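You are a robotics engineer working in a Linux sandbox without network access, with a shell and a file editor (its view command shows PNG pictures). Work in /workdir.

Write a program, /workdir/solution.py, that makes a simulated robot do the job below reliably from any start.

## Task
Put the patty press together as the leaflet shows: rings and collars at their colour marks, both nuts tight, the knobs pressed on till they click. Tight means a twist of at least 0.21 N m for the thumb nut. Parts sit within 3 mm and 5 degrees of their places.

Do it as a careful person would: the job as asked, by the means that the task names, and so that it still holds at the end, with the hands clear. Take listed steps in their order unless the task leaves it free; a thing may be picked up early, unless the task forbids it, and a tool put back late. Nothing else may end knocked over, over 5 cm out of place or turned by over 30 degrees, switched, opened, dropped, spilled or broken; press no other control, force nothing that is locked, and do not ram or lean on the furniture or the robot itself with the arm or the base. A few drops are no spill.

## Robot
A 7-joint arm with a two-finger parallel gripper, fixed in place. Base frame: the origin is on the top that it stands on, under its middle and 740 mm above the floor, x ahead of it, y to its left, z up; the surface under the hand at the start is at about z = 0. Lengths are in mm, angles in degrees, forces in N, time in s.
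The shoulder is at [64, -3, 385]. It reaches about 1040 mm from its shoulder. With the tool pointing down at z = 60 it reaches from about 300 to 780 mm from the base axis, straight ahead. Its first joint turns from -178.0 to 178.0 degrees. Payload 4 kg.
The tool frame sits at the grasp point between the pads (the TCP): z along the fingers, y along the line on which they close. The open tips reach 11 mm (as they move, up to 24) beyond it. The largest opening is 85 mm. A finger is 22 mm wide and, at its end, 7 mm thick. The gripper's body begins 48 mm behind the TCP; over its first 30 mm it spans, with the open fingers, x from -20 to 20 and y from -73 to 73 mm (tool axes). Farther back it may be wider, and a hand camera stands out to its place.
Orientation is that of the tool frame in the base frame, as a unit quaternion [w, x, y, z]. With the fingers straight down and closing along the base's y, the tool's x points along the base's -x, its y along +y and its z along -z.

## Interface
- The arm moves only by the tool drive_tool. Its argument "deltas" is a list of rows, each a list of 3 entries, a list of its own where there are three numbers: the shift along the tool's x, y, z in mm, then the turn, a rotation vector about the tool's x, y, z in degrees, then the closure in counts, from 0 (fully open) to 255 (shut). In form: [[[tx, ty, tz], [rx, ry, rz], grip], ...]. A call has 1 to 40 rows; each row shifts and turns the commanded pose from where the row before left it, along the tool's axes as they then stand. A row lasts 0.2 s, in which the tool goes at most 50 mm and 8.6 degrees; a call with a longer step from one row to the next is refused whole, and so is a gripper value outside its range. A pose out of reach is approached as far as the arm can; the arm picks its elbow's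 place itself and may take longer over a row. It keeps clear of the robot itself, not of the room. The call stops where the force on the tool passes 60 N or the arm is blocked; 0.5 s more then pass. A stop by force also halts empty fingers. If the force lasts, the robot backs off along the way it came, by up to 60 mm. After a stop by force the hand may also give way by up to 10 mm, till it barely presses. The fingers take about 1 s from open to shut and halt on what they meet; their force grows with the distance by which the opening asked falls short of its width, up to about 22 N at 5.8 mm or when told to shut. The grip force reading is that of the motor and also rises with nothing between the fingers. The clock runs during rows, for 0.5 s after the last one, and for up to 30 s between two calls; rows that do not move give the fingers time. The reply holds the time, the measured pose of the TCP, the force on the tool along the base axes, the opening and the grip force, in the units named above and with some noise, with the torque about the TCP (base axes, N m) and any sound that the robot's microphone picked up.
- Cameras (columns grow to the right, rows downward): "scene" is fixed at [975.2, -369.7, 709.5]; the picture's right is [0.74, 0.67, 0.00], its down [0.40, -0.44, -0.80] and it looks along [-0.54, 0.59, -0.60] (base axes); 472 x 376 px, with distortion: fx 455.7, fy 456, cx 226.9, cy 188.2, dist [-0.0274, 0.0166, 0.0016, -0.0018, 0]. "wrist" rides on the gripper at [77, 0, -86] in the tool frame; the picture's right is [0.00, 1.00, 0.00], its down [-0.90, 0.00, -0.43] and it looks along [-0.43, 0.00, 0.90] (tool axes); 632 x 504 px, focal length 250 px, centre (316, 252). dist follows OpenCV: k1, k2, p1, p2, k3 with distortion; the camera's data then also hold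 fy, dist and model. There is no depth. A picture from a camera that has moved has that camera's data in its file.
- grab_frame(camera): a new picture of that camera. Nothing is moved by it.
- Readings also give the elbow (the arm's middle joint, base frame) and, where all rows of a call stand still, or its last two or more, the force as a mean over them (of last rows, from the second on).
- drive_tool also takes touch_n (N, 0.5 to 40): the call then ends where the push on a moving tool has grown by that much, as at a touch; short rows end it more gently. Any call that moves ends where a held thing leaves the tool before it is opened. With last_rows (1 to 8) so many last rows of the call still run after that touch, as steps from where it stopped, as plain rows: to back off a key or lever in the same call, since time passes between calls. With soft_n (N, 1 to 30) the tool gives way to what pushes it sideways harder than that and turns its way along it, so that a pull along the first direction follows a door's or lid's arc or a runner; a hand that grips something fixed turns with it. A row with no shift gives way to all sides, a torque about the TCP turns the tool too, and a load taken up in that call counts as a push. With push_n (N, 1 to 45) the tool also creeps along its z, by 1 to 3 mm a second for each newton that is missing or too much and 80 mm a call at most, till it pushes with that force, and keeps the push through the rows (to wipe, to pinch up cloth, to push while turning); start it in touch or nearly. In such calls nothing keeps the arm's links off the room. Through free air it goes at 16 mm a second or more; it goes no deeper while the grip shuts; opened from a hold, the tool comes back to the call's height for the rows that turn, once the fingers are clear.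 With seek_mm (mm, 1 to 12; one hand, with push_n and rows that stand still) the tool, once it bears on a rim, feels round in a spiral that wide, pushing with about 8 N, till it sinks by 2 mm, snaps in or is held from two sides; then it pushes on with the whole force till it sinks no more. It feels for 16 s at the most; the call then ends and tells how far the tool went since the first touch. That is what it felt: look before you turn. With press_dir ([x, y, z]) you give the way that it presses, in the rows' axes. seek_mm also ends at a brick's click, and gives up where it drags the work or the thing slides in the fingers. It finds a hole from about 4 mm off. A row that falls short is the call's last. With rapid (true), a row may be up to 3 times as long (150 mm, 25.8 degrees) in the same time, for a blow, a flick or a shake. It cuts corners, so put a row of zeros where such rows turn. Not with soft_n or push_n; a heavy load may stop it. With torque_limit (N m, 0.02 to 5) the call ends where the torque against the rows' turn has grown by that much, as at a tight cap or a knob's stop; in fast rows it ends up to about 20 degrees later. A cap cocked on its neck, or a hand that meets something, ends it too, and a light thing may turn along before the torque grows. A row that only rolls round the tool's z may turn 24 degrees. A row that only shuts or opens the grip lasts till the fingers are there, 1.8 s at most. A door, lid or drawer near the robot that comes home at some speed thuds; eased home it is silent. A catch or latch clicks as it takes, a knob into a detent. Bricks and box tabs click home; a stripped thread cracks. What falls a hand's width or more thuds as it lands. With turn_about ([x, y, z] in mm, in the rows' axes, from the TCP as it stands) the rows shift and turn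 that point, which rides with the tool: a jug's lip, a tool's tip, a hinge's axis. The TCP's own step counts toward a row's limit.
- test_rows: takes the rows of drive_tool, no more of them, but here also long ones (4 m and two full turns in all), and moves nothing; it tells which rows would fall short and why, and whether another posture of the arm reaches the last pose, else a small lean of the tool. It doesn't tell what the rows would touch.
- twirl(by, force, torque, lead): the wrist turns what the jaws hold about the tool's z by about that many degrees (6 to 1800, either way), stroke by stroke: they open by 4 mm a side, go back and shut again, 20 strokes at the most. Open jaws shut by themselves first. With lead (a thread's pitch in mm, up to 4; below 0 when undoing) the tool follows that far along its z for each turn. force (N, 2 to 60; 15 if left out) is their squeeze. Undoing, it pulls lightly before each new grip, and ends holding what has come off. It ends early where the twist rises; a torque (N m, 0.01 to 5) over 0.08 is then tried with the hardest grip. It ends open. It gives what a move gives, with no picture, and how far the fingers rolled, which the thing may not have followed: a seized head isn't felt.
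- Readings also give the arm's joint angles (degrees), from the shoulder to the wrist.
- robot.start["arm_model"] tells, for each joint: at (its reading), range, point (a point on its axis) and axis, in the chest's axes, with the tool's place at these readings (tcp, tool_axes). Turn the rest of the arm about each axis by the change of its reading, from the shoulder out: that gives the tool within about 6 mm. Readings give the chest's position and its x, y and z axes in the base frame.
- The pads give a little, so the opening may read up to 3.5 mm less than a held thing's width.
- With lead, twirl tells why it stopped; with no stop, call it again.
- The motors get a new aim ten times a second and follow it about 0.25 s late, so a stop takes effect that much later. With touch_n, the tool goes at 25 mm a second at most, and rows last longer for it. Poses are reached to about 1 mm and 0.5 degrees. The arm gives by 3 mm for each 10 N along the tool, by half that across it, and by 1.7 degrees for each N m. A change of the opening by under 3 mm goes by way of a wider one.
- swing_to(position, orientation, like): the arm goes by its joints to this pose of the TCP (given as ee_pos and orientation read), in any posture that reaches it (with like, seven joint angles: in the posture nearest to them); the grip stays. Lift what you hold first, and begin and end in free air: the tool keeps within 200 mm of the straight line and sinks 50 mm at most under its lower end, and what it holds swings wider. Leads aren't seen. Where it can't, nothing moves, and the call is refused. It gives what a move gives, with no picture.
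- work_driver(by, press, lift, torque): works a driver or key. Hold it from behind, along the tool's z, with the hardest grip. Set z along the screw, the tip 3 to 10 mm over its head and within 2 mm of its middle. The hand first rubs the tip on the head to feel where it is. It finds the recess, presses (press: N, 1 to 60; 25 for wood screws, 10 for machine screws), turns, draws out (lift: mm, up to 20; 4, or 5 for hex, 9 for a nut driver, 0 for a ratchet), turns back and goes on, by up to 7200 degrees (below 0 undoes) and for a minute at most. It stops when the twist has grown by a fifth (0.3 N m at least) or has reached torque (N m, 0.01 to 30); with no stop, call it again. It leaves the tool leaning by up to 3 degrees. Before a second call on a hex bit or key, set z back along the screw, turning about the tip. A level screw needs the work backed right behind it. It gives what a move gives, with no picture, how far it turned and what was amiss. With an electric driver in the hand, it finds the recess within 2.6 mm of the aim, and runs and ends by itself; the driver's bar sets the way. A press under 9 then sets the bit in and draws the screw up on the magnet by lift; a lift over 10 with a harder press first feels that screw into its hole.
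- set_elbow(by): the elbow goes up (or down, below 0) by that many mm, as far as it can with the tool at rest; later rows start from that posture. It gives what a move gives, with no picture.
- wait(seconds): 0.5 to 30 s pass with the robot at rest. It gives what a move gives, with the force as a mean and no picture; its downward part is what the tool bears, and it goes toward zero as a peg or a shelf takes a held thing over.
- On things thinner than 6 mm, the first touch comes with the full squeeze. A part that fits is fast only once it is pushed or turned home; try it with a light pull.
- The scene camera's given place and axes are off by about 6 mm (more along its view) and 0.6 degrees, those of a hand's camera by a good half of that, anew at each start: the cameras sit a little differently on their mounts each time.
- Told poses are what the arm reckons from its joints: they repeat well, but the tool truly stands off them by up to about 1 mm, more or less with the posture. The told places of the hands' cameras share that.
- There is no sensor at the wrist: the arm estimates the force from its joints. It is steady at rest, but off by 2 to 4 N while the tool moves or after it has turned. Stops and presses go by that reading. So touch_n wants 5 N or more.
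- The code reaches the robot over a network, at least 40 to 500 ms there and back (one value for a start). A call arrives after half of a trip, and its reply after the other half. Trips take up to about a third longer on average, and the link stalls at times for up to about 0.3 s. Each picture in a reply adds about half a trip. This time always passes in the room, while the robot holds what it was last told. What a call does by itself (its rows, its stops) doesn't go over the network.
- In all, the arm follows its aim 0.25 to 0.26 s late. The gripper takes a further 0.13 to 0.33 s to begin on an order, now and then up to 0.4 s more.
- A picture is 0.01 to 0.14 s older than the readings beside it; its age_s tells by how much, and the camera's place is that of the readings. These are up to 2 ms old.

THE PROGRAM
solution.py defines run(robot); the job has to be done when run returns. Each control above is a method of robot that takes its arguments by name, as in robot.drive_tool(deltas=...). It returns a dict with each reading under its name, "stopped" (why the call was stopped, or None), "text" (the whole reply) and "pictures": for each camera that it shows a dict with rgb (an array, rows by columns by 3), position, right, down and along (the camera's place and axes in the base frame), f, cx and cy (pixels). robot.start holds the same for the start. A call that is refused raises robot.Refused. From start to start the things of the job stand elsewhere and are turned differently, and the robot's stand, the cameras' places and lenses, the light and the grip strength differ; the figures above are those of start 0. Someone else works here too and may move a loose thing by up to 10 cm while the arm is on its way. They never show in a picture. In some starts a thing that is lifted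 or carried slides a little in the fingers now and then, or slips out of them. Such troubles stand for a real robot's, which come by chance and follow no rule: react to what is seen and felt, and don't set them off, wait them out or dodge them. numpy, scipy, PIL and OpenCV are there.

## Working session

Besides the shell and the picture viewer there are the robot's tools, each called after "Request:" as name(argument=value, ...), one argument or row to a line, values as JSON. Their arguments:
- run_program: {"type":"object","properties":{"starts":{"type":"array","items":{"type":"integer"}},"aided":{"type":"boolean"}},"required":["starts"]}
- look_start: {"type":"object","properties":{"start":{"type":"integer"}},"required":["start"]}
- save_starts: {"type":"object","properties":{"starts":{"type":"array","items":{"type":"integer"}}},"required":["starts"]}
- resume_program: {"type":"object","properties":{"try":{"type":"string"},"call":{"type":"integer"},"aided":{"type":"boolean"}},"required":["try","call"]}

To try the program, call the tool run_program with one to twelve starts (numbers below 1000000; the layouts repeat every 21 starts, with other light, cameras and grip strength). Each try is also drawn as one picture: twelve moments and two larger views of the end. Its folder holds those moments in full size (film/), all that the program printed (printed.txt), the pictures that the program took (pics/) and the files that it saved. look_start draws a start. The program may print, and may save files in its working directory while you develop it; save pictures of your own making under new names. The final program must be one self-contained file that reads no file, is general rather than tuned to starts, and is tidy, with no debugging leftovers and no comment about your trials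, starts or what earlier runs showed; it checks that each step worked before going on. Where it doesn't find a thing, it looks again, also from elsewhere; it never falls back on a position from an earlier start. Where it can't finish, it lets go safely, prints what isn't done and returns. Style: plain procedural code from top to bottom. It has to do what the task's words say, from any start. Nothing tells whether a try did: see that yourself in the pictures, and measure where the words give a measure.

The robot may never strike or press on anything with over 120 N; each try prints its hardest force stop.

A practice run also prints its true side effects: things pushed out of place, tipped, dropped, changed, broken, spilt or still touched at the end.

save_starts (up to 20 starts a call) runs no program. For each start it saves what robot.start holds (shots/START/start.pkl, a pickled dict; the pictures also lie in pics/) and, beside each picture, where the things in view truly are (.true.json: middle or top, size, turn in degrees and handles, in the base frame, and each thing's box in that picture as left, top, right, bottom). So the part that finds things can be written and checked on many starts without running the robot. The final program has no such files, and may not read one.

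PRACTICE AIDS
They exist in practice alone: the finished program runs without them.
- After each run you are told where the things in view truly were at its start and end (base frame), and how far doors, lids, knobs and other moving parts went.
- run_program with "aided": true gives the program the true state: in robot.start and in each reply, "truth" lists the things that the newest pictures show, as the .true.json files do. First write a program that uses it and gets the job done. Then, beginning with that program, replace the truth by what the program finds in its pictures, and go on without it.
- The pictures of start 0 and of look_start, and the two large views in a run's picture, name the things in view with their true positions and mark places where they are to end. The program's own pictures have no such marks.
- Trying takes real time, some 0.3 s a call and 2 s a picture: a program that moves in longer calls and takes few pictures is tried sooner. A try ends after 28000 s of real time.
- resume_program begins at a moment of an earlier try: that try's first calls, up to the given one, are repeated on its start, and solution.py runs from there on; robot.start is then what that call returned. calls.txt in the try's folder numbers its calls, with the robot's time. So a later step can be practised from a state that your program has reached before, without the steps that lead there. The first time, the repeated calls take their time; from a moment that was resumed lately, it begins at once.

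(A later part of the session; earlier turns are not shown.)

```bash
cd /workdir && cat src/1_head.py
```

```text
"""Puts the patty press together in the leaflet's order.

Every part is found by fitting its outline to pictures of the wrist camera.
Lengths are in mm and angles in degrees. A pose is a pair: a place and a 3 x 3
matrix of axes. A part's place is the middle of its foot; its z axis points up
when it stands as it does in the press.
"""
from functools import lru_cache
from itertools import permutations, product
from types import SimpleNamespace

import cv2
import numpy as np
from scipy.spatial import ConvexHull, cKDTree
from scipy.spatial.transform import Rotation

UP = np.array([0.0, 0.0, 1.0])
LEVEL = np.eye(3)

# Round parts: outer wall as (radius, height) from the foot up, radius of the
# bore, circles that show as edges, and circles that show only on the outline.
SHAPES = {
    "disc": dict(wall=[(23, 0), (23, 10), (22.3, 11)], bore=0,
                 rims=[(23, 0.3), (23, 10.2), (4, 0)], soft=[]),
    "ring": dict(wall=[(27.9, 0), (27.9, 32)], bore=23.9,
                 rims=[(27.8, 0.2), (27.8, 31.8), (23.9, 0.2), (23.9, 31.8)], soft=[]),
    "plunger": dict(wall=[(23, 0), (23, 10), (5, 10), (5, 81), (3.2, 84)], bore=0,
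                    rims=[(22.9, 0.3), (22.9, 9.8), (5, 10), (3.2, 84)], soft=[(5, 81)]),
    "sleeve": dict(wall=[(10, 0), (10, 58)], bore=4.5,
                   rims=[(10, 0), (10, 58), (4.5, 0.3), (4.5, 57.7)], soft=[]),
    "collar": dict(wall=[(11, 0), (11, 14)], bore=5.6,
                   rims=[(10.9, 0.2), (10.9, 13.8), (5.6, 0.3), (5.6, 13.7)], soft=[]),
    "nut": dict(wall=[(7.7, 0), (7.7, 6), (14.5, 6), (14.5, 15.3), (7.7, 16)], bore=4.2,
                rims=[(14.4, 15.4), (7.7, 16), (4.2, 15.7), (7.7, 0), (4.2, 0.3)], soft=[(14.5, 6)]),
    "knob": dict(wall=[(9.2, 0), (9.2, 10), (15.2, 13.5), (15.2, 21.5), (13.6, 23.5), (7, 25), (0.1, 25.3)], bore=0,
                 rims=[(5, 0), (13.6, 23.5)], soft=[(9.2, 0), (15.2, 13.5), (15.2, 21.5), (7, 25)]),
}
BRIDGE_SIZE = (135, 16, 10)
BRIDGE_HOLES = [(-120, 5), (-68, 6), (0, 6), (68, 6), (120, 5)]
BASE_SIZE = (134, 54.1, 14)
STATIONS = (-68, 0, 68)
POSTS = (-120, 120)
POST_TOP = 97
MARK_Y, MARK_SIZE = -44.2, (22.85, 6.5)
MARK_COLOURS = ("red", "yellow", "green")
BOARD_TOP = 8
LYING_TILT = dict(disc=90, ring=90, plunger=103, sleeve=90, collar=90, nut=90, knob=66)
SYMMETRIC = ("ring", "sleeve", "collar", "bridge")

# A plunger differs from a disc by its stem alone, a nut from a knob by its brass core.
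LOOKALIKES = dict(disc="plunger", knob="nut")

# Kind, colour and number of the parts, in the order in which they are best told apart.
PARTS = ([("bridge", "black", 1)] + [("ring", colour, 1) for colour in MARK_COLOURS]
         + [("plunger", "steel", 3), ("disc", "pale", 3), ("sleeve", "pale", 2), ("nut", "black", 2), ("knob", "black", 3)]
         + [("collar", colour, 1) for colour in MARK_COLOURS])
COLOURS = {kind: colour for kind, colour, _ in PARTS}

state = SimpleNamespace()


# ---------------------------------------------------------------- geometry

def unit(v):
    return v / (np.linalg.norm(v, axis=-1, keepdims=True) + 1e-12)


def length(v):
    return np.linalg.norm(v, axis=-1)


def dot(a, b):
    return (a * b).sum(-1)


def turn(vector):
    """The matrix of a rotation vector given in degrees."""
    return cv2.Rodrigues(np.radians(np.asarray(vector, float)))[0]


def turn_vector(axes):
    return np.degrees(Rotation.from_matrix(axes).as_rotvec())


def angle_about(a, b, axis):
    return np.degrees(np.arctan2(dot(np.cross(a, b), axis), dot(a, b)))


def angle_between(a, b):
    return np.degrees(np.arccos(np.clip(dot(a, b), -1, 1)))


def heading_of(v):
    return np.degrees(np.arctan2(v[..., 1], v[..., 0]))


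def turn_onto(a, b):
    """The least rotation that takes direction a to direction b."""
    return turn(unit(np.cross(a, b + [1e-7, 2e-7, 0])) * angle_between(a, b))


def to_world(pose, points):
    return np.asarray(points) @ pose[1].T + pose[0]


def to_local(pose, points):
    return (np.asarray(points) - pose[0]) @ pose[1]


def compose(outer, inner):
    return to_world(outer, inner[0]), outer[1] @ inner[1]


def invert(pose):
    return -pose[0] @ pose[1], pose[1].T


def stacked(poses):
    return tuple(map(np.stack, zip(*poses)))


def best_of(entries):
    """The entry with the highest score, which is its first item."""
    return max(entries, key=lambda entry: entry[0])


def grid(*ranges):
    return np.stack(np.meshgrid(*ranges, indexing="ij"), -1).reshape(-1, len(ranges)).astype(float)


def box_points(low, high, spacing):
    """Points all over the surface of a box."""
    points = grid(*[np.linspace(a, b, int((b - a) / spacing) + 2) for a, b in zip(low, high)])
    return points[(np.isclose(points, low) | np.isclose(points, high)).any(1)]


def circle(radius, height, spacing, x=0.0):
    """Rows of point and tangent round a level circle."""
    a = np.linspace(0, 2 * np.pi, max(12, int(2 * np.pi * radius / spacing)), endpoint=False)
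    return np.c_[x + radius * np.cos(a), radius * np.sin(a), height + 0 * a, -np.sin(a), np.cos(a), 0 * a]


def segment(a, b, spacing):
    """Rows of point and tangent along a straight edge, short of its ends."""
    a, b = np.array(a, float), np.array(b, float)
    count = max(1, round(length(b - a) / spacing))
    return np.c_[a + (np.arange(count)[:, None] + 0.5) / count * (b - a), np.tile(unit(b - a), (count, 1))]


# ---------------------------------------------------------------- shapes of the parts

def height_of(kind):
    return BRIDGE_SIZE[2] if kind == "bridge" else BASE_SIZE[2] if kind == "base" else SHAPES[kind]["wall"][-1][1]


def radius_of(kind):
    return BRIDGE_SIZE[1] if kind == "bridge" else max(r for r, _ in SHAPES[kind]["wall"])


def middle_of(kind, pose):
    return to_world(pose, UP * height_of(kind) / 2)


@lru_cache(None)
def surface(kind, spacing=4.0):
    """Points all over a part, in its own axes."""
    if kind in SHAPES:
        shape = SHAPES[kind]
        path = [(shape["bore"], 0)] + shape["wall"] + [(shape["bore"], height_of(kind))]
        rows = np.vstack([segment((*a, 0), (*b, 0), spacing) for a, b in zip(path, path[1:])])
        return np.vstack([circle(r, h, spacing)[:, :3] for r, h in rows[:, :2]])
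    x, y, z = BRIDGE_SIZE if kind == "bridge" else BASE_SIZE
    boxes = [((-x, -y, 0), (x, y, z))]
    if kind == "base":
        boxes += [((p - 4, -4, z), (p + 4, 4, POST_TOP)) for p in POSTS]
        boxes += [((p - 3, -3, z), (p + 3, 3, z + 7)) for p in STATIONS]
    return np.vstack([box_points(low, high, spacing) for low, high in boxes])


def runs_through(kind, points, rays):
    """Whether the rays from these points pass through a round part."""
    shape = SHAPES[kind]
    radii, heights = np.array(shape["wall"], float).T
    probe = points[:, None] + rays[:, None] * np.geomspace(1, 85, 36)[:, None]
    r, h = np.hypot(probe[..., 0], probe[..., 1]), probe[..., 2]
    solid = (r < np.interp(h, heights, radii) - 0.25) & (r >= shape["bore"] * 1.04)
    return (solid & (h > 0.35) & (h < heights[-1] - 0.35)).any(1)


@lru_cache(None)
def round_model(kind, elevation, distance):
    """Edges and surface points of a round part that show to an eye in its x-z plane."""
    shape = SHAPES[kind]
    eye = distance * np.array([np.cos(np.radians(elevation)), 0, np.sin(np.radians(elevation))])
    spacing = 1.8 + radius_of(kind) / 16
    edges = [circle(r, h, spacing) for r, h in shape["rims"]]
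    outline = [circle(r, h, spacing) for r, h in shape["soft"]]
    for (r0, h0), (r1, h1) in zip(shape["wall"], shape["wall"][1:]):
        if h1 - h0 > 1:
            c = (r0 + (r1 - r0) / (h1 - h0) * (eye[2] - h0)) / max(eye[0], 1e-3)
            for s in (np.sqrt(1 - c * c), -np.sqrt(1 - c * c)) if abs(c) < 1 else ():
                edges.append(segment((r0 * c, r0 * s, h0), (r1 * c, r1 * s, h1), spacing * distance / eye[0]))
    edges += [rows[~runs_through(kind, rows[:, :3], unit(rows[:, :3] - eye))] for rows in outline]
    edges = np.vstack(edges)
    skin = surface(kind, 2 * spacing)
    skin = skin[~runs_through(kind, skin, unit(eye - skin)) & runs_through(kind, skin, unit(skin - eye))]
    return edges[~runs_through(kind, edges[:, :3], unit(eye - edges[:, :3]))], skin[::1 + len(skin) // 40]


def bridge_model(eye):
    x, y, top = BRIDGE_SIZE
    near, far = (top, 0) if eye[2] > top / 2 else (0, top)
    edges = [circle(r, near, 2.5, at) for at, r in BRIDGE_HOLES]
    for s in (-1, 1):
        edges += [segment((-x, s * y, z), (x, s * y, z), 7) for z in (near, far) if z == near or s * eye[1] > y]
        edges += [segment((s * x, -y, z), (s * x, y, z), 3) for z in (near, far) if z == near or s * eye[0] > x]
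    return np.vstack(edges), grid(np.linspace(-130, 130, 14), (-10, 10), [near])


def base_model(eye):
    x, y, top = BASE_SIZE
    a, b = MARK_SIZE
    edges = []
    for s in (-1, 1):
        edges += [segment((4 - x, s * y, top), (x - 4, s * y, top), 7),
                  segment((s * x, 4 - y, top), (s * x, y - 4, top), 5)]
        for at in STATIONS:
            edges += [segment((at - a + 4, MARK_Y + s * b, top), (at + a - 4, MARK_Y + s * b, top), 3),
                      segment((at + s * a, MARK_Y - 3, top), (at + s * a, MARK_Y + 3, top), 1)]
        for at in POSTS:
            foot = np.array([at, 0, 0]) + 3.9 * s * unit(np.cross(UP, eye - [at, 0, 0]))
            edges.append(segment(foot + 20 * UP, foot + 92 * UP, 6))
    return np.vstack(edges), grid(STATIONS, [MARK_Y], [top])


def model(kind, pose, eye):
    """Edge points, their tangents and surface points of a part as an eye sees them."""
    eye = to_local(pose, eye)
    if kind in SHAPES:
        elevation = 2 * round(np.degrees(np.arctan2(eye[2], np.hypot(eye[0], eye[1]))) / 2)
        edges, skin = round_model(kind, elevation, 1.4 ** round(np.log(length(eye)) / np.log(1.4)))
        pose = pose[0], pose[1] @ turn(UP * heading_of(eye))
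    else:
        edges, skin = bridge_model(eye) if kind == "bridge" else base_model(eye)
    return to_world(pose, edges[:, :3]), edges[:, 3:] @ pose[1].T, to_world(pose, skin)


# ---------------------------------------------------------------- shape of the robot

STAND = np.array([[-90.0, -140.0, 66.0], [120.0, 216.0, 101.0]])
POLE, POLE_RADIUS = np.array([-51.0, 166.0]), 31
SHOULDER = np.array([60.0, 0.0, 384.8])
UPPER_ARM, FOREARM, HAND = 420.8, 314.4, 309.5
CAMERA_MOUNT = np.array([76.6, 0.0, -86.6]), Rotation.from_euler("xz", [-25.47, 90], degrees=True).as_matrix()

# The first joint ends short of the pole, so that the arm never has to pass it.
JOINT_RANGE = np.array([[-150, 0, -175, 8, -175, -117, -175], [112, 126, 175, 149, 175, 117, 175]])
SWIVELS, WRIST_SIDES = grid(np.arange(-100, 101, 10), (1, -1)).T


def tip_depth(opening):
    """How far the finger tips reach beyond the TCP."""
    return np.sqrt(57.15 ** 2 - (opening / 2 - 5.5) ** 2) - 32.55


def hand_boxes(opening):
    """The hand as boxes in the tool's axes; the first seven are fingers and palm."""
    gap, tip = opening / 2, tip_depth(opening)
    boxes = []
    for x, thick, back, front in ((11, 7.5, 12, 0), (11, 15, 40, 12), (18, 32, 66, 40)):
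        boxes += [((-x, gap, tip - back), (x, gap + thick, tip - front)),
                  ((-x, -gap - thick, tip - back), (x, -gap, tip - front))]
    span = 62 + opening / 7
    return np.array(boxes + [((-20, -span, -100), (20, span, -48)), ((-46, -46, -300), (46, 46, -78)),
                             ((40, -19, -118), (97, 19, -76)), ((35, -50, -170), (78, 50, -130)),
                             ((-63, -22, -138), (-35, 22, -82))], float)


@lru_cache(None)
def hand_points(opening, spacing):
    """Points all over the hand, closest together at the finger tips."""
    return np.vstack([box_points(low, high, spacing * (1 + max(0, -high[2]) / 20)) for low, high in hand_boxes(opening)])


def carried(poses, points):
    """Where points that ride with the tool are at each of many poses."""
    return points @ np.swapaxes(poses[1], -1, -2) + poses[0][..., None, :]


def pointing_down(heading):
    """The axes of a tool that points down, with its camera looking along the heading."""
    return turn(UP * heading) * [-1, 1, -1]


def stand_gap(points):
    """How far points are from the robot's plate and from the pole on it, which has a flange."""
    plate = length(points - np.clip(points, *STAND))
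    pole = length(points[..., :2] - POLE) - np.interp(points[..., 2], (60, 95, 115, 140), (0, 49, 49, POLE_RADIUS))
    return np.minimum(plate, pole)


def pole_gap(elbow, wrist):
    """How far the arm's middle line is from the pole. The elbow is bulkier than the links."""
    along = np.linspace(0, 1, 10)[:, None]
    elbow, wrist = elbow[..., None, :2], wrist[..., None, :2]
    links = np.concatenate([elbow + (SHOULDER[:2] - elbow) * along, elbow + (wrist - elbow) * along], -2)
    gaps = length(links - POLE)
    return np.minimum(gaps.min(-1), gaps[..., 0] - 44)


def arm_at(joints):
    """The elbow, the wrist and the tool's pose for rows of joint angles."""
    upper = Rotation.from_euler("ZY", joints[:, :2], degrees=True)
    fore = upper * Rotation.from_euler("ZY", joints[:, 2:4] * [-1, 1], degrees=True)
    hand = fore * Rotation.from_euler("ZYZ", joints[:, 4:] * [-1, 1, -1], degrees=True)
    elbow = SHOULDER + upper.apply(UP * UPPER_ARM)
    wrist = elbow + fore.apply(UP * FOREARM)
    return elbow, wrist, (wrist + hand.apply(UP * HAND), hand.as_matrix() * [-1, -1, 1])


def postures(poses):
    """The joint angles of every posture that reaches each pose, and how strained it is."""
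    z, y = poses[1][..., None, :, 2], poses[1][..., None, :, 1]
    wrist = poses[0][..., None, :] - HAND * z - SHOULDER
    reach, out = length(wrist)[..., None], unit(wrist)
    along = (reach ** 2 + UPPER_ARM ** 2 - FOREARM ** 2) / (2 * reach)
    above, swivel = unit(UP - out * out[..., 2:]), np.radians(SWIVELS)[:, None]
    aside = np.cos(swivel) * above + np.sin(swivel) * np.cross(out, above)
    elbow = along * out + np.sqrt(np.maximum(UPPER_ARM ** 2 - along ** 2, 1)) * aside
    upper, fore = unit(elbow), unit(wrist - elbow)
    lift, bend = unit(np.cross(UP, upper)), np.cross(aside, out)
    nod = unit(np.cross(fore, z) + 1e-6 * bend) * WRIST_SIDES[:, None]
    joints = np.stack([heading_of(upper), angle_between(UP, upper), -angle_about(lift, bend, upper),
                       angle_about(upper, fore, bend), -angle_about(bend, nod, fore),
                       angle_about(fore, z, nod), -angle_about(nod, -y, z)], -1)
    room = np.minimum(joints - JOINT_RANGE[0], JOINT_RANGE[1] - joints)
    gap = pole_gap(elbow + SHOULDER, wrist + SHOULDER)
    strain = ((SWIVELS / 30) ** 2 + (joints[..., 4] / 110) ** 2 + np.maximum(122 - gap, 0) ** 2 / 200
              + (np.maximum([25, 12, 25, 25, 25, 25, 25] - room, 0) ** 2).sum(-1) / 200
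              + (overreach(elbow + SHOULDER) / 20) ** 2)
    return joints, np.where((room.min(-1) > 5) & (gap > 94), strain, np.inf)
```

```bash
cd /workdir && cat src/2_vision.py src/3_room.py
```

```text
# ---------------------------------------------------------------- pictures

def camera_axes(picture):
    u, _, v = np.linalg.svd(np.array([picture["right"], picture["down"], picture["along"]], float).T)
    return u @ v


def colour_masks(rgb):
    """Which pixels have which of the parts' colours, with the colour cast taken out."""
    sample = rgb[::4, ::4].reshape(-1, 3)
    grey = sample[(sample.min(1) > 0.72 * sample.max(1)) & (sample.min(1) > 60) & (sample.max(1) < 245)]
    white = np.median(grey, 0) if len(grey) > 100 else np.full(3, 150, np.float32)
    r, g, b = np.moveaxis((rgb + 4) / (white + 4), -1, 0)
    most, least = np.maximum(np.maximum(r, g), b), np.minimum(np.minimum(r, g), b)
    masks = dict(red=(r > 1.45 * g) & (r > 1.4 * b) & (g - b < 0.35 * (r - b)),
                 yellow=(r > 1.35 * b) & (g - b > 0.45 * (r - b)) & (g < 1.12 * r),
                 green=(g > 1.2 * r) & (g > 1.1 * b),
                 blue=(b > 1.35 * r) & (b > 1.08 * g) & (b - r > 0.1),
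                 black=(most < 0.75) & (most - least < 0.16),
                 pale=(most > 0.3) & (least > 0.7 * most))
    masks["black"] |= cv2.dilate(masks["black"].astype(np.uint8), np.ones((7, 7))).astype(bool) & masks["yellow"]
    masks["steel"] = masks["pale"] | masks["blue"] & (least > 0.5 * most)
    return {name: mask.astype(np.uint8) for name, mask in masks.items()}


def edge_field(smooth):
    """Edge direction at twice its angle, with a strength that levels off at 1,
    and the squared contrast of an edge that just stands out from the grain."""
    gx, gy = cv2.Scharr(smooth, -1, 1, 0) / 32, cv2.Scharr(smooth, -1, 0, 1) / 32
    field = np.dstack([(gx * gx - gy * gy).sum(2), 2 * (gx * gy).sum(2)])
    power = (gx * gx + gy * gy).sum(2)
    faint = 7 + 3 * np.median(power)
    floor = 1.3 * faint + 0.15 * cv2.dilate(power, np.ones((5, 5)))
    return cv2.GaussianBlur(field / (power + floor)[..., None], (0, 0), 0.8), faint


def make_view(picture, tool=None, opening=85.0):
    """A picture made ready for measuring. A wrist picture comes with the tool's pose."""
    smooth = cv2.GaussianBlur(np.asarray(picture["rgb"], np.float32), (0, 0), 0.6)
    view = SimpleNamespace(smooth=smooth, colours=colour_masks(smooth), tool=tool,
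                           told=(np.array(picture["position"], float), camera_axes(picture)),
                           focal=picture["f"], centre=np.array([picture["cx"], picture["cy"]], float),
                           clear=np.zeros(smooth.shape[:2], np.uint8))
    view.field, view.faint = edge_field(smooth)
    view.clear[4:-4, 4:-4] = 1
    if tool is None:
        return view
    return hiding(view, [to_world(tool, grid(*box.T)) for box in hand_boxes(opening)[:7]])


def camera_of(view):
    return view.told if view.tool is None else compose(view.tool, state.mount)


def project(view, points):
    local = to_local(camera_of(view), points)
    return local[..., :2] / np.maximum(local[..., 2:], 1) * view.focal + view.centre


def rays_of(view, pixels):
    flat = (np.asarray(pixels, float) - view.centre) / view.focal
    return np.concatenate([flat, np.ones_like(flat[..., :1])], -1) @ camera_of(view)[1].T


def on_level(view, pixels, z):
    eye, rays = camera_of(view)[0], rays_of(view, pixels)
    return eye + rays * (z - eye[2]) / np.minimum(rays[..., 2:], -1e-3)


def sample(image, pixels, how=cv2.INTER_LINEAR):
    """The image's values at any array of pixels; zero outside it."""
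    count = pixels.size // 2
    padded = np.zeros((count // 256 + 1, 256, 2), np.float32)
    padded.reshape(-1, 2)[:count] = pixels.reshape(-1, 2)
    values = cv2.remap(image, padded, None, how).reshape((-1,) + image.shape[2:])
    return values[:count].reshape(pixels.shape[:-1] + image.shape[2:])


def shows(view, points):
    return sample(view.clear, project(view, points), cv2.INTER_NEAREST) > 0


def hiding(view, bodies):
    """The view without the pixels that these convex bodies cover."""
    clear = view.clear.copy()
    for points in bodies:
        hull = cv2.convexHull(np.clip(project(view, points), -3000, 3000).astype(np.int32))
        cv2.fillConvexPoly(clear, hull, 0)
        cv2.polylines(clear, [hull], True, 0, 3)
    return SimpleNamespace(**{**vars(view), "clear": clear})


# ---------------------------------------------------------------- fitting outlines

def outline_pixels(view, points, tangents):
    pixels = project(view, points)
    along = unit(project(view, points + 0.1 * tangents) - pixels)
    return pixels, np.stack([-along[..., 1], along[..., 0]], -1)


def nearest_edges(view, kind, pose, reach):
    """For each edge point that shows: the point, how its picture moves across the edge for
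    each mm that it moves, the offset in pixels to the nearest like edge, and that edge's weight."""
    eye, axes = camera_of(view)
    points, tangents, _ = model(kind, pose, eye)
    keep = shows(view, points)
    points = points[keep]
    if not len(points):
        return points, points, np.zeros(0), np.zeros(0)
    pixels, normals = outline_pixels(view, points, tangents[keep])
    steps = np.arange(-reach - 1.5, reach + 1.6, 0.5)
    line = pixels[:, None] + steps[:, None] * normals[:, None]
    side = (normals[:, ::-1] * [1, -1])[:, None]
    left, mid, right = (sample(view.smooth, line + s * side, cv2.INTER_CUBIC) for s in (-1, 0, 1))
    profile = (left + 2 * mid + right) / 4
    across = length(profile[:, 2:] - profile[:, :-2])
    a, b, c = across[:, :-2], across[:, 1:-1], across[:, 2:]
    peak = (b > a) & (b >= c) & (b > length(right - left)[:, 2:-2] * 0.9)
    weight = peak * b * b / (b * b + view.faint + 0.1 * b.max(1, keepdims=True) ** 2)
    offset = steps[2:-2] + 0.25 * (a - c) / np.minimum(a - 2 * b + c, -1e-6) * peak
    best = np.arange(len(points)), (weight * np.exp(-0.7 * (offset / reach) ** 2)).argmax(1)
    local = to_local((eye, axes), points)
    slope = np.c_[normals, -dot(normals, local[:, :2]) / local[:, 2]] * view.focal / local[:, 2:]
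    return points, slope @ axes.T, offset[best], weight[best]


def robust_solve(matrix, offsets, weights, scale, prior, pull):
    """Least squares that discounts outliers; prior is the weight that draws the step to pull."""
    step = np.zeros(matrix.shape[1])
    for width in (3, 1.5, 1, 1):
        w = weights / (1 + ((offsets - matrix @ step) / (width * scale)) ** 2) ** 2
        step = np.linalg.solve(matrix.T @ (matrix * w[:, None]) + np.diag(prior),
                               matrix.T @ (w * offsets) + prior * pull)
    return step


def nudged(pose, pivot, step):
    """The pose shifted by step[:3] and turned about the pivot by step[3:]."""
    rotation = turn(step[3:])
    return pivot + step[:3] + rotation @ (pose[0] - pivot), rotation @ pose[1]


def motion_rows(points, slopes, pivot):
    return np.c_[slopes, np.radians(np.cross(points - pivot, slopes))]


def fit(views, kind, pose, freedom, reaches=(4, 3, 2, 1.5), frame=LEVEL, pivot=None):
    """Draws a part's outline onto the edges in the views. freedom says how far it is
    likely to be off along and about the axes of frame."""
    prior = 1 / np.maximum(np.array(freedom, float), 1e-3) ** 2
    basis = np.kron(np.eye(2), frame)
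    total = np.zeros(6)
    for reach in reaches:
        about = middle_of(kind, pose) if pivot is None else pivot
        points, slopes, offsets, weights = map(np.concatenate, zip(*[nearest_edges(v, kind, pose, reach) for v in views]))
        step = robust_solve(motion_rows(points, slopes, about) @ basis, offsets, weights, reach / 2, prior, -total)
        pose, total = nudged(pose, about, basis @ step), total + step
    return pose


def support(views, kind, colour, pose):
    """How well the views bear out that the part is at this pose, from 0 to 1.
    A stem, a brass core and the bridge's holes have to show on their own, unless the bridge is on its side."""
    edge = tint = count = 0.0
    cores = []
    for view in views:
        points, _, offsets, weights = nearest_edges(view, kind, pose, 1.5)
        every, _, skin = model(kind, pose, camera_of(view)[0])
        skin = skin[shows(view, skin)]
        if len(points) and (len(skin) or not colour):
            share, hits = len(points) / len(every), weights * np.exp(-(offsets / 1.1) ** 2)
            edge += share * hits.mean()
            tint += share * (np.mean(sample(view.colours[colour], project(view, skin))) if colour else 1)
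            count += share
            core = hits[length(to_local(pose, points) * [kind in SHAPES, 1, 0]) < 8]
            cores += [core.mean()] if len(core) > len(every) / 8 else []
    edge /= max(count, 0.3)
    if kind == "bridge" and abs(pose[1][2, 2]) < 0.6:
        edge *= 0.75
    elif kind in ("bridge", *LOOKALIKES.values()):
        edge = min(edge, 1.05 * np.mean(sorted(cores)[len(cores) // 2:] or [0]))
    return edge * np.interp(tint / max(count, 1e-6), (0.8, 0.98) if kind == "sleeve" else (0, 0.75), (0, 1))


def shifted_pixels(pixels, moves):
    return (np.tile(moves.astype(np.float32), len(pixels)) + pixels.astype(np.float32).ravel()).reshape(len(moves), -1, 2)


def match(view, kind, colour, pose, shifts):
    """A quick score for the part at each of many small shifts from a pose."""
    points, tangents, skin = model(kind, pose, camera_of(view)[0])
    thin = 1 + len(points) // 70
    pixels, n = outline_pixels(view, points[::thin], tangents[::thin])
    wanted = np.c_[n[:, 0] ** 2 - n[:, 1] ** 2, 2 * n[:, 0] * n[:, 1]].astype(np.float32)
    middle = middle_of(kind, pose)
    moves = project(view, middle + shifts) - project(view, middle)
    edge = sample(view.field, shifted_pixels(pixels, moves)).reshape(len(shifts), -1) @ wanted.ravel() / len(pixels)
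    tint = sample(view.colours[colour] & view.clear, shifted_pixels(project(view, skin[::2]), moves)).mean(1)
    return edge * np.minimum(1, tint / 0.7)


def calibrate(views, things):
    """Finds how the wrist camera truly sits, from things seen in views from many sides.
    things lists (kind, pose, freedom); their bettered poses are returned."""
    poses = [pose for _, pose, _ in things]
    prior = 1 / np.maximum(np.concatenate([[3, 3, 3, 0.4, 0.4, 0.4]] + [f for _, _, f in things]), 1e-3) ** 2
    for reach in (7, 5, 4, 3, 2, 1.5, 1.5):
        rows = []
        for view, (k, (kind, _, _)) in product(views, enumerate(things)):
            eye, axes = camera_of(view)
            points, slopes, offsets, weights = nearest_edges(view, kind, poses[k], reach)
            block = np.zeros((len(points), len(prior)))
            block[:, :6] = -motion_rows(points, slopes, eye) @ np.kron(np.eye(2), view.tool[1])
            block[:, 6 * k + 6:6 * k + 12] = motion_rows(points, slopes, poses[k][0])
            rows.append((block, offsets, weights))
        step = robust_solve(*map(np.concatenate, zip(*rows)), reach / 2, prior, 0)
        state.mount = nudged(state.mount, state.mount[0], step[:6])
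        poses = [nudged(pose, pose[0], step[6 * k + 6:6 * k + 12]) for k, pose in enumerate(poses)]
    return poses


# ---------------------------------------------------------------- what is known of the room

CELL, MAP_CELLS, MAP_CORNER = 2.0, 850, np.array([-650.0, -850.0])
MARGINS = {2: 200.0, 4: 8.0, 8: 2.0, 16: 0.6}
TRAVEL_HEIGHT = 145


def cells_of(points):
    index = np.clip((points[..., :2] - MAP_CORNER) / CELL, 0, MAP_CELLS - 1).astype(int)
    return index[..., 0], index[..., 1]


def bodies(without=None):
    """Kind and pose of the base, of the parts on it and of the loose parts."""
    if state.base is None:
        return []
    return ([("base", state.base)]
            + [(part.kind, compose(state.base, part.pose)) for part in state.fitted if part is not without]
            + [(part.kind, part.pose) for part in state.loose if part is not without])


def body_points(without=None, spacing=CELL):
    return np.vstack([to_world(pose, surface(kind, spacing)) for kind, pose in bodies(without)] + [UP])


def height_maps(without=None):
    """For each margin, the height below which something is within that margin."""
    heights = (state.board_votes > 0).astype(np.float32) * BOARD_TOP
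    points = np.vstack([body_points(without), state.clutter])
    np.maximum.at(heights, cells_of(points), points[:, 2])
    return {margin: cv2.dilate(heights + (heights > BOARD_TOP) * np.float32(margin * 0.7),
                               cv2.getStructuringElement(cv2.MORPH_ELLIPSE, (margin + 1, margin + 1)))
            for margin in MARGINS}


def crowding(maps, points, under_plate=False):
    """A cost for bringing each set of points straight down to where they are."""
    cells = cells_of(points)
    depths = {margin: (maps[margin][cells] - points[..., 2]).max(-1) for margin in MARGINS}
    gap = stand_gap(points if under_plate else np.maximum(points, [-np.inf, -np.inf, STAND[1, 2]])).min(-1)
    return (sum(cost * (depths[margin] > 0) * (1 + depths[margin] / 50) for margin, cost in MARGINS.items())
            + np.interp(gap, (3, 5, 10, 20), (200, 14, 4, 0)))


def free_area():
    """The sides of the area that the robot and the parts take up."""
    known = [state.start, SHOULDER + [0, -80, 0], np.r_[POLE, 0]] + state.visited
    extents = dict(base=grid(POSTS, (-50, 50), [0]), bridge=grid(POSTS, [0], [0]))
    for kind, pose in bodies():
        known += list(to_world(pose, extents.get(kind, [UP * height_of(kind) / 2])))
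    return ConvexHull(np.array(known)[:, :2], qhull_options="QJ").equations


def overreach(points, inset=0):
    """How far points are beyond a border round the area in which things were first found. A wall may be there."""
    sides = free_area() if state.area is None else state.area
    return np.maximum((points[..., :2] @ sides[:, :2].T + sides[:, 2]).max(-1) - state.border + inset, 0)


def hand_overreach(poses):
    corners = np.vstack([grid(*box.T) for box in hand_boxes(60)[6:]] + [circle(62, -HAND, 50)[:, :3]])
    return overreach(carried(poses, corners * [0.92, 0.92, 1])).max(-1)


def in_sight(maps, eyes, points):
    """Whether nothing tall stands between each eye and each point."""
    probes = points[:, None] + (eyes[..., None, None, :] - points[:, None]) * np.geomspace(0.07, 0.9, 14)[:, None]
    return ((maps[8][cells_of(probes)] < np.maximum(probes[..., 2], 60)) & (stand_gap(probes) > 5)).all(-1)


def without_robot(view):
    """The view without the stand and its pole."""
    eye, axes = camera_of(view)
    pole = np.vstack([circle(POLE_RADIUS + 3, z, 20)[:, :3] for z in range(100, 700, 20)]) + np.r_[POLE, 0]
    ahead = [points[(points - eye) @ axes[:, 2] > 25] for points in (box_points(*STAND, 25), pole)]
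    return hiding(view, [points for points in ahead if len(points)])


def stereo_points(views):
    """Points on whatever has texture, from two views side by side."""
    left, right = sorted(views, key=lambda view: dot(view.tool[0], views[0].tool[1][:, 1]))
    (eye, axes), other = camera_of(left), camera_of(right)[0]
    common = turn_onto(axes[:, 0], unit(other - eye)) @ axes
    rows, columns = left.clear.shape
    flat = (np.dstack(np.meshgrid(np.arange(columns), np.arange(rows))) - left.centre) / left.focal
    rays = np.dstack([flat, np.ones((rows, columns))]) @ common.T
    pixels = [project(view, camera_of(view)[0] + 100 * rays) for view in (left, right)]
    greys = [np.pad(sample(view.smooth.mean(2), p).astype(np.uint8), ((0, 0), (96, 0)))
             for view, p in zip((left, right), pixels)]
    matcher = cv2.StereoSGBM_create(0, 96, 5, 200, 1200, 1, 31, 15, 150, 1)
    shift = matcher.compute(*greys)[:, 96:] / 16
    across, down = (np.abs(cv2.Sobel(greys[0], cv2.CV_32F, *order))[:, 96:] for order in ((1, 0), (0, 1)))
    good = (across > 28) & (across > 0.45 * down) & (shift > 14)
    points = eye + rays[good] * (left.focal * length(other - eye) / shift[good])[:, None]
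    for view in (left, right):
        clear = cv2.erode(without_robot(view).clear, np.ones((13, 21)))
        points = points[sample(clear, project(view, points), cv2.INTER_NEAREST) > 0]
    return points


def note_room(left, right):
    """Adds the boards and the clutter that two views show to what is known."""
    points = stereo_points([left, right])
    points = points[(points[:, 2] > 28) & (points[:, 2] < 300) & (length(points[:, :2] - SHOULDER[:2]) > 200)]
    if len(points) > 12:
        points = points[cKDTree(points).query(points, [12])[0][:, 0] < 8]
        state.clutter = np.unique(np.vstack([state.clutter, np.round(points / 3) * 3]), axis=0)
    drop_parts_from_clutter()
    index = grid(*[np.arange(max(i - 170, 0), min(i + 170, MAP_CELLS)) for i in cells_of(left.tool[0])]).astype(int)
    spots = np.c_[MAP_CORNER + (index + 0.5) * CELL, np.full(len(index), BOARD_TOP)]
    blue = sample(left.colours["blue"], project(left, spots), cv2.INTER_NEAREST)
    weight = shows(without_robot(left), spots) * (300 / length(spots - camera_of(left)[0])) ** 3
    state.board_votes[index[:, 0], index[:, 1]] += weight * (blue - 0.3)


def drop_parts_from_clutter():
    """Takes the known parts and stray specks out of the clutter."""
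    for kind, pose in bodies():
        gaps = cKDTree(to_world(pose, surface(kind, 8.0))[:, :2]).query(state.clutter[:, :2], distance_upper_bound=30)[0]
        state.clutter = state.clutter[gaps > (14 if kind in SHAPES else 22)]
    if len(state.clutter):
        state.clutter = state.clutter[cKDTree(state.clutter).query(state.clutter, [28])[0][:, 0] < 45]
```

```bash
cd /workdir && cat src/4_moving.py src/5_finding.py
```

```text
# ---------------------------------------------------------------- moving

def note(reply):
    """Keeps the readings of a reply."""
    w, x, y, z = reply["orientation"]
    state.tool = np.array(reply["ee_pos"], float), Rotation.from_quat([x, y, z, w]).as_matrix()
    state.joints, state.opening = np.array(reply["joint angles"], float), reply["gripper_width"]
    state.heard += " " + str(reply.get("heard") or "")
    return reply


def counts_for(opening):
    return int(np.clip(round((85.5 - opening) / 0.336), 0, 255))


def raised(pose, by):
    return pose[0] + UP * np.asarray(by)[..., None], pose[1]


def drive(goal, step=30.0, **options):
    """Takes the tool straight to a pose. Returns whether it got there without a stop."""
    start = state.aim
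    shift, rotation = goal[0] - start[0], turn_vector(start[1].T @ goal[1])
    count = int(max(length(shift) / step, length(rotation) / 6)) + 1
    rows = [[(shift / count @ start[1] @ turn(rotation * k / count)).tolist(), (rotation / count).tolist(), state.grip]
            for k in range(count)]
    for first in range(0, count, 40):
        stopped = note(state.robot.drive_tool(deltas=rows[first:first + 40], **options))["stopped"]
        if stopped:
            break
    arrived = not stopped and length(state.tool[0] - goal[0]) < 4
    on_line = start[0] + unit(shift) * dot(state.tool[0] - start[0], unit(shift))
    if arrived:
        state.aim = goal
    elif length(rotation) < 1 and length(on_line - state.tool[0]) < 2:
        state.aim = on_line, goal[1]
    else:
        state.aim = state.tool
    return arrived


def set_opening(opening):
    """Opens or closes the fingers; 0 shuts them with their whole force."""
    state.grip = counts_for(opening) if opening else 255
    note(state.robot.drive_tool(deltas=[[[0, 0, 0], [0, 0, 0], state.grip]]))


def swing(joints, retreat=True):
    """Takes the arm by its joints to a posture. Returns whether it got there.
    Where the arm meets something, it goes back and from then on keeps farther from where walls may be."""
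    before = present_posture()
    place, axes = (a[0] for a in arm_at(joints[None])[2])
    x, y, z, w = Rotation.from_matrix(axes).as_quat().tolist()
    stopped = note(state.robot.swing_to(position=place.tolist(), orientation=[w, x, y, z], like=joints.tolist()))["stopped"]
    arrived = not stopped and length(state.tool[0] - place) < 4 and length(turn_vector(state.tool[1].T @ axes)) < 2
    state.aim = (place, axes) if arrived else state.tool
    if not arrived and "left the tool" not in (stopped or "") and retreat:
        state.border = max(state.border - 15, 0)
        swing(before, False)
    return arrived


def route(maps, goal, refusals):
    """The postures by way of which the arm swings most safely to a goal. After refusals, other ways get their turn."""
    start = present_posture()
    legs, risk = [goal], np.inf if refusals else route_risk(maps, start, (start + goal)[None] / 2, goal)[0]
    for spread in (1.2, 1.6, 2.0, 2.5):
        if risk > 60 * (spread - 1.15):
            ways = start + (goal - start) * state.random.uniform(0.25, 0.75, (150, 1))
            ways += state.random.normal(0, [9, 9, 12, 14, 12, 16, 35], (150, 7)) * state.random.uniform(0, spread, (150, 1))
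            ways = np.clip(ways, JOINT_RANGE[0] + 8, JOINT_RANGE[1] - 8)
            detour = np.abs(ways - start).max(1) + np.abs(goal - ways).max(1) - np.abs(goal - start).max()
            costs = route_risk(maps, start, ways, goal) + 1 + detour / 15 + state.random.uniform(0, 3 * refusals, 150)
            if costs.min() < risk:
                legs, risk = [ways[costs.argmin()], goal], costs.min()
    return legs


def present_posture():
    joints = postures(state.aim)[0]
    return joints[length(joints - state.joints).argmin()]


def load_points(spacing):
    """Points on the hand and on what it holds, in the tool's axes."""
    points = hand_points(round(min(state.opening, 85)), spacing)
    return np.vstack([points, to_world(state.held.pose, surface(state.held.kind, 8.0))]) if state.held else points


def route_risk(maps, start, ways, goal):
    """A cost for what the arm comes near when it swings to a goal by way of each posture."""
    along = np.linspace(0, 1, 10)[:, None]
    corners = np.stack(np.broadcast_arrays(start, ways, goal), 1)[:, :, None]
    elbow, wrist, poses = arm_at((corners[:, :2] + np.diff(corners, axis=1) * along).reshape(-1, 7))
    points, places = carried(poses, load_points(12.0)), poses[0].reshape(-1, len(along), 3)
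    straight = places[:, :1] + (places[:, -1:] - places[:, :1]) * along
    dangers = np.stack([(maps[16][cells_of(points)] + 10 - points[..., 2]).max(-1), 120 - points[..., 2].min(-1),
                        2 * (117 - pole_gap(elbow, wrist)), 3 * (30 - stand_gap(points).min(-1)),
                        hand_overreach(poses) - 16, overreach(elbow) / 8, length(places - straight).ravel() - 170,
                        (straight[..., 2].min(1, keepdims=True) - places[..., 2]).ravel() - 35])
    dangers = np.clip(dangers, 0, 200).reshape(len(dangers), len(ways), -1)
    return (dangers.max(2) - dangers[..., [0, -1]].max(2)).sum(0)


def rise():
    """Lifts the hand and its load to where they can travel: straight up, once clear of the robot's plate."""
    tips = to_world(state.aim, UP * 18)
    out = way_out(tips, state.aim[1])
    if tips[2] < STAND[0, 2] and length(out) > 2:
        drive((state.aim[0] + UP * 15 + out, state.aim[1]), 10)
    lack = TRAVEL_HEIGHT - to_world(state.aim, load_points(12.0))[:, 2].min()
    return lack < 4 or drive(raised(state.aim, lack), 25)


def travel(goal):
    """Swings to a posture, by way of another one where that is safer. Returns whether it got there."""
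    maps = height_maps()
    for refusals in range(12):
        try:
            return all(swing(leg) for leg in route(maps, goal, refusals))
        except state.robot.Refused:
            continue
    return False


def look():
    """A new view from the wrist camera."""
    picture = state.robot.grab_frame(camera="wrist")["pictures"]["wrist"]
    return make_view(picture, (state.tool[0], camera_axes(picture) @ CAMERA_MOUNT[1].T), state.opening)


# ---------------------------------------------------------------- finding the base

def base_in(view):
    """The likeliest base in a view, from its row of marks: support, pose and the marks' colours."""
    spots = {}
    for colour in MARK_COLOURS:
        _, _, stats, centres = cv2.connectedComponentsWithStats(view.colours[colour] & view.clear)
        largest = [k for k in np.argsort(-stats[:, 4])[:25] if k and stats[k, 4] >= 10]
        spots[colour] = on_level(view, centres[largest], BASE_SIZE[2])
    found = [(0.0, None, None)]
    for order in permutations(MARK_COLOURS):
        for first, last in product(spots[order[0]], spots[order[2]]):
            middle = (first + last) / 2
            if abs(length(last - first) - 2 * STATIONS[2]) < 18 and (length(spots[order[1]] - middle) < 9).any():
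                axes = turn(UP * heading_of(last - first))
                pose = middle - axes @ [0, MARK_Y, BASE_SIZE[2]], axes
                pose = fit([view], "base", pose, [6, 6, 0, 0, 0, 3], (6, 4, 3, 2))
                found.append((support([view], "base", None, pose), pose, order))
    return best_of(found)


def look_twice():
    """Two views side by side, which also tell what stands in the room."""
    first = look()
    sides = state.aim[0] + np.outer([-40, 40], state.aim[1][:, 1]), np.stack([state.aim[1]] * 2)
    joints, strain = postures(sides)
    cost = ((strain + length(joints - state.joints) / 2).min(1) + (hand_overreach(sides) / 15) ** 2
            + crowding(height_maps(), carried(sides, load_points(12.0))))
    drive((sides[0][cost.argmin()], state.aim[1]), 21)
    views = [first, look()]
    if length(views[1].tool[0] - first.tool[0]) > 25:
        note_room(*views)
    return views


def table_spots():
    spots = grid(np.arange(-600, 1000, 35), np.arange(-800, 800, 35), [BOARD_TOP])
    under_stand = ((spots > STAND[0] + 30) & (spots < STAND[1] - 30))[:, :2].all(1)
    return spots[(length(spots[:, :2] - SHOULDER[:2]) < 900) & ~under_stand]


def coverage(maps, tools, spots):
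    """How well the wrist camera sees each spot from each pose of the tool, from 0 to 1."""
    eyes = carried(tools, state.mount[0][None])
    x, y, z = np.moveaxis((spots - eyes) @ tools[1] @ state.mount[1], -1, 0)
    framed = (np.abs(x) < 1.1 * z) & (y > -0.85 * z) & (y < np.where(np.abs(x) < 0.25 * z, 0.55, 0.12) * z)
    return framed * in_sight(maps, eyes[:, 0], spots) * np.clip((560 - length(spots - eyes)) / 200, 0, 1)


def best_lookout(centres, spread, looked_from):
    """The posture from which most shows of what is near these centres and has not been seen yet."""
    maps, spots = height_maps(), table_spots()
    need = np.exp(-cKDTree(np.array(centres)[:, :2]).query(spots[:, :2])[0] / spread) * (maps[16][cells_of(spots)] < 125)
    if looked_from:
        need *= np.exp(-2 * coverage(maps, stacked(looked_from), spots).sum(0))
    spots = spots[state.random.choice(len(spots), 160, p=need / need.sum())]
    places = spots[state.random.integers(len(spots), size=4000)] + state.random.normal(0, 140, (4000, 3))
    places = places[np.argsort(overreach(places), kind="stable")[:500]]
    places[:, 2] = state.random.uniform(190, 290, len(places))
    leans = state.random.normal(0, 16, (len(places), 3)) * [1, 1, 0]
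    tools = places, np.stack([turn(lean) @ pointing_down(state.random.uniform(0, 360)) for lean in leans])
    joints, strain = postures(tools)
    effort = strain + np.abs(joints - state.joints).max(-1) / 20
    risk = (hand_overreach(tools) / 10) ** 3 + 20 * crowding(maps, carried(raised(tools, -25), load_points(12.0)))
    best = ((coverage(maps, tools, spots).sum(1) + 0.01) / (14 + effort.min(1) + risk)).argmax()
    return joints[best, effort[best].argmin()]


def posture_for(pose):
    joints, strain = postures(pose)
    effort = strain + np.abs(joints - state.joints).max(-1) / 100
    return joints[effort.argmin()] if np.isfinite(effort.min()) else None


def sight_base():
    """Looks for the base with both cameras, from one place after another."""
    looked_from = []
    for _ in range(10):
        for view in (look(), make_view(state.robot.grab_frame(camera="scene")["pictures"]["scene"])):
            score, pose, order = base_in(view)
            if score > 0.3:
                state.base, state.marks = pose, order
                return
        looked_from.append(state.tool)
        travel(best_lookout([state.start], 400, looked_from))
        state.visited.append(state.tool[0])
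    raise RuntimeError("the base was not found")


def measure_base():
    """Looks at the base from all sides, which gives its pose and how the camera truly sits."""
    for _ in range(3):
        sight_base()
        inward = heading_of(SHOULDER - state.base[0])
        views = []
        for roll in np.array([135, 45, -45, -135]) * (1 if state.joints[6] > 0 else -1):
            above = state.base[0] + turn(UP * inward) @ [0, roll / 2.5, TRAVEL_HEIGHT + 15]
            posture = posture_for((above, pointing_down(inward + roll)))
            if posture is not None and travel(posture):
                views += look_twice()
        score, pose, order = best_of([base_in(view) for view in views[::2]] + [(0.0, None, None)])
        if score > 0.25 and len(views) > 4:
            state.mount = CAMERA_MOUNT
            pose = fit(views, "base", pose, [9, 9, 0, 0, 0, 3], (12, 9, 7))
            state.base, state.marks = calibrate(views, [("base", pose, [9, 9, 0, 0, 0, 9])])[0], order
            if support(views, "base", None, state.base) > 0.5:
                return views
    raise RuntimeError("the base could not be measured")
```

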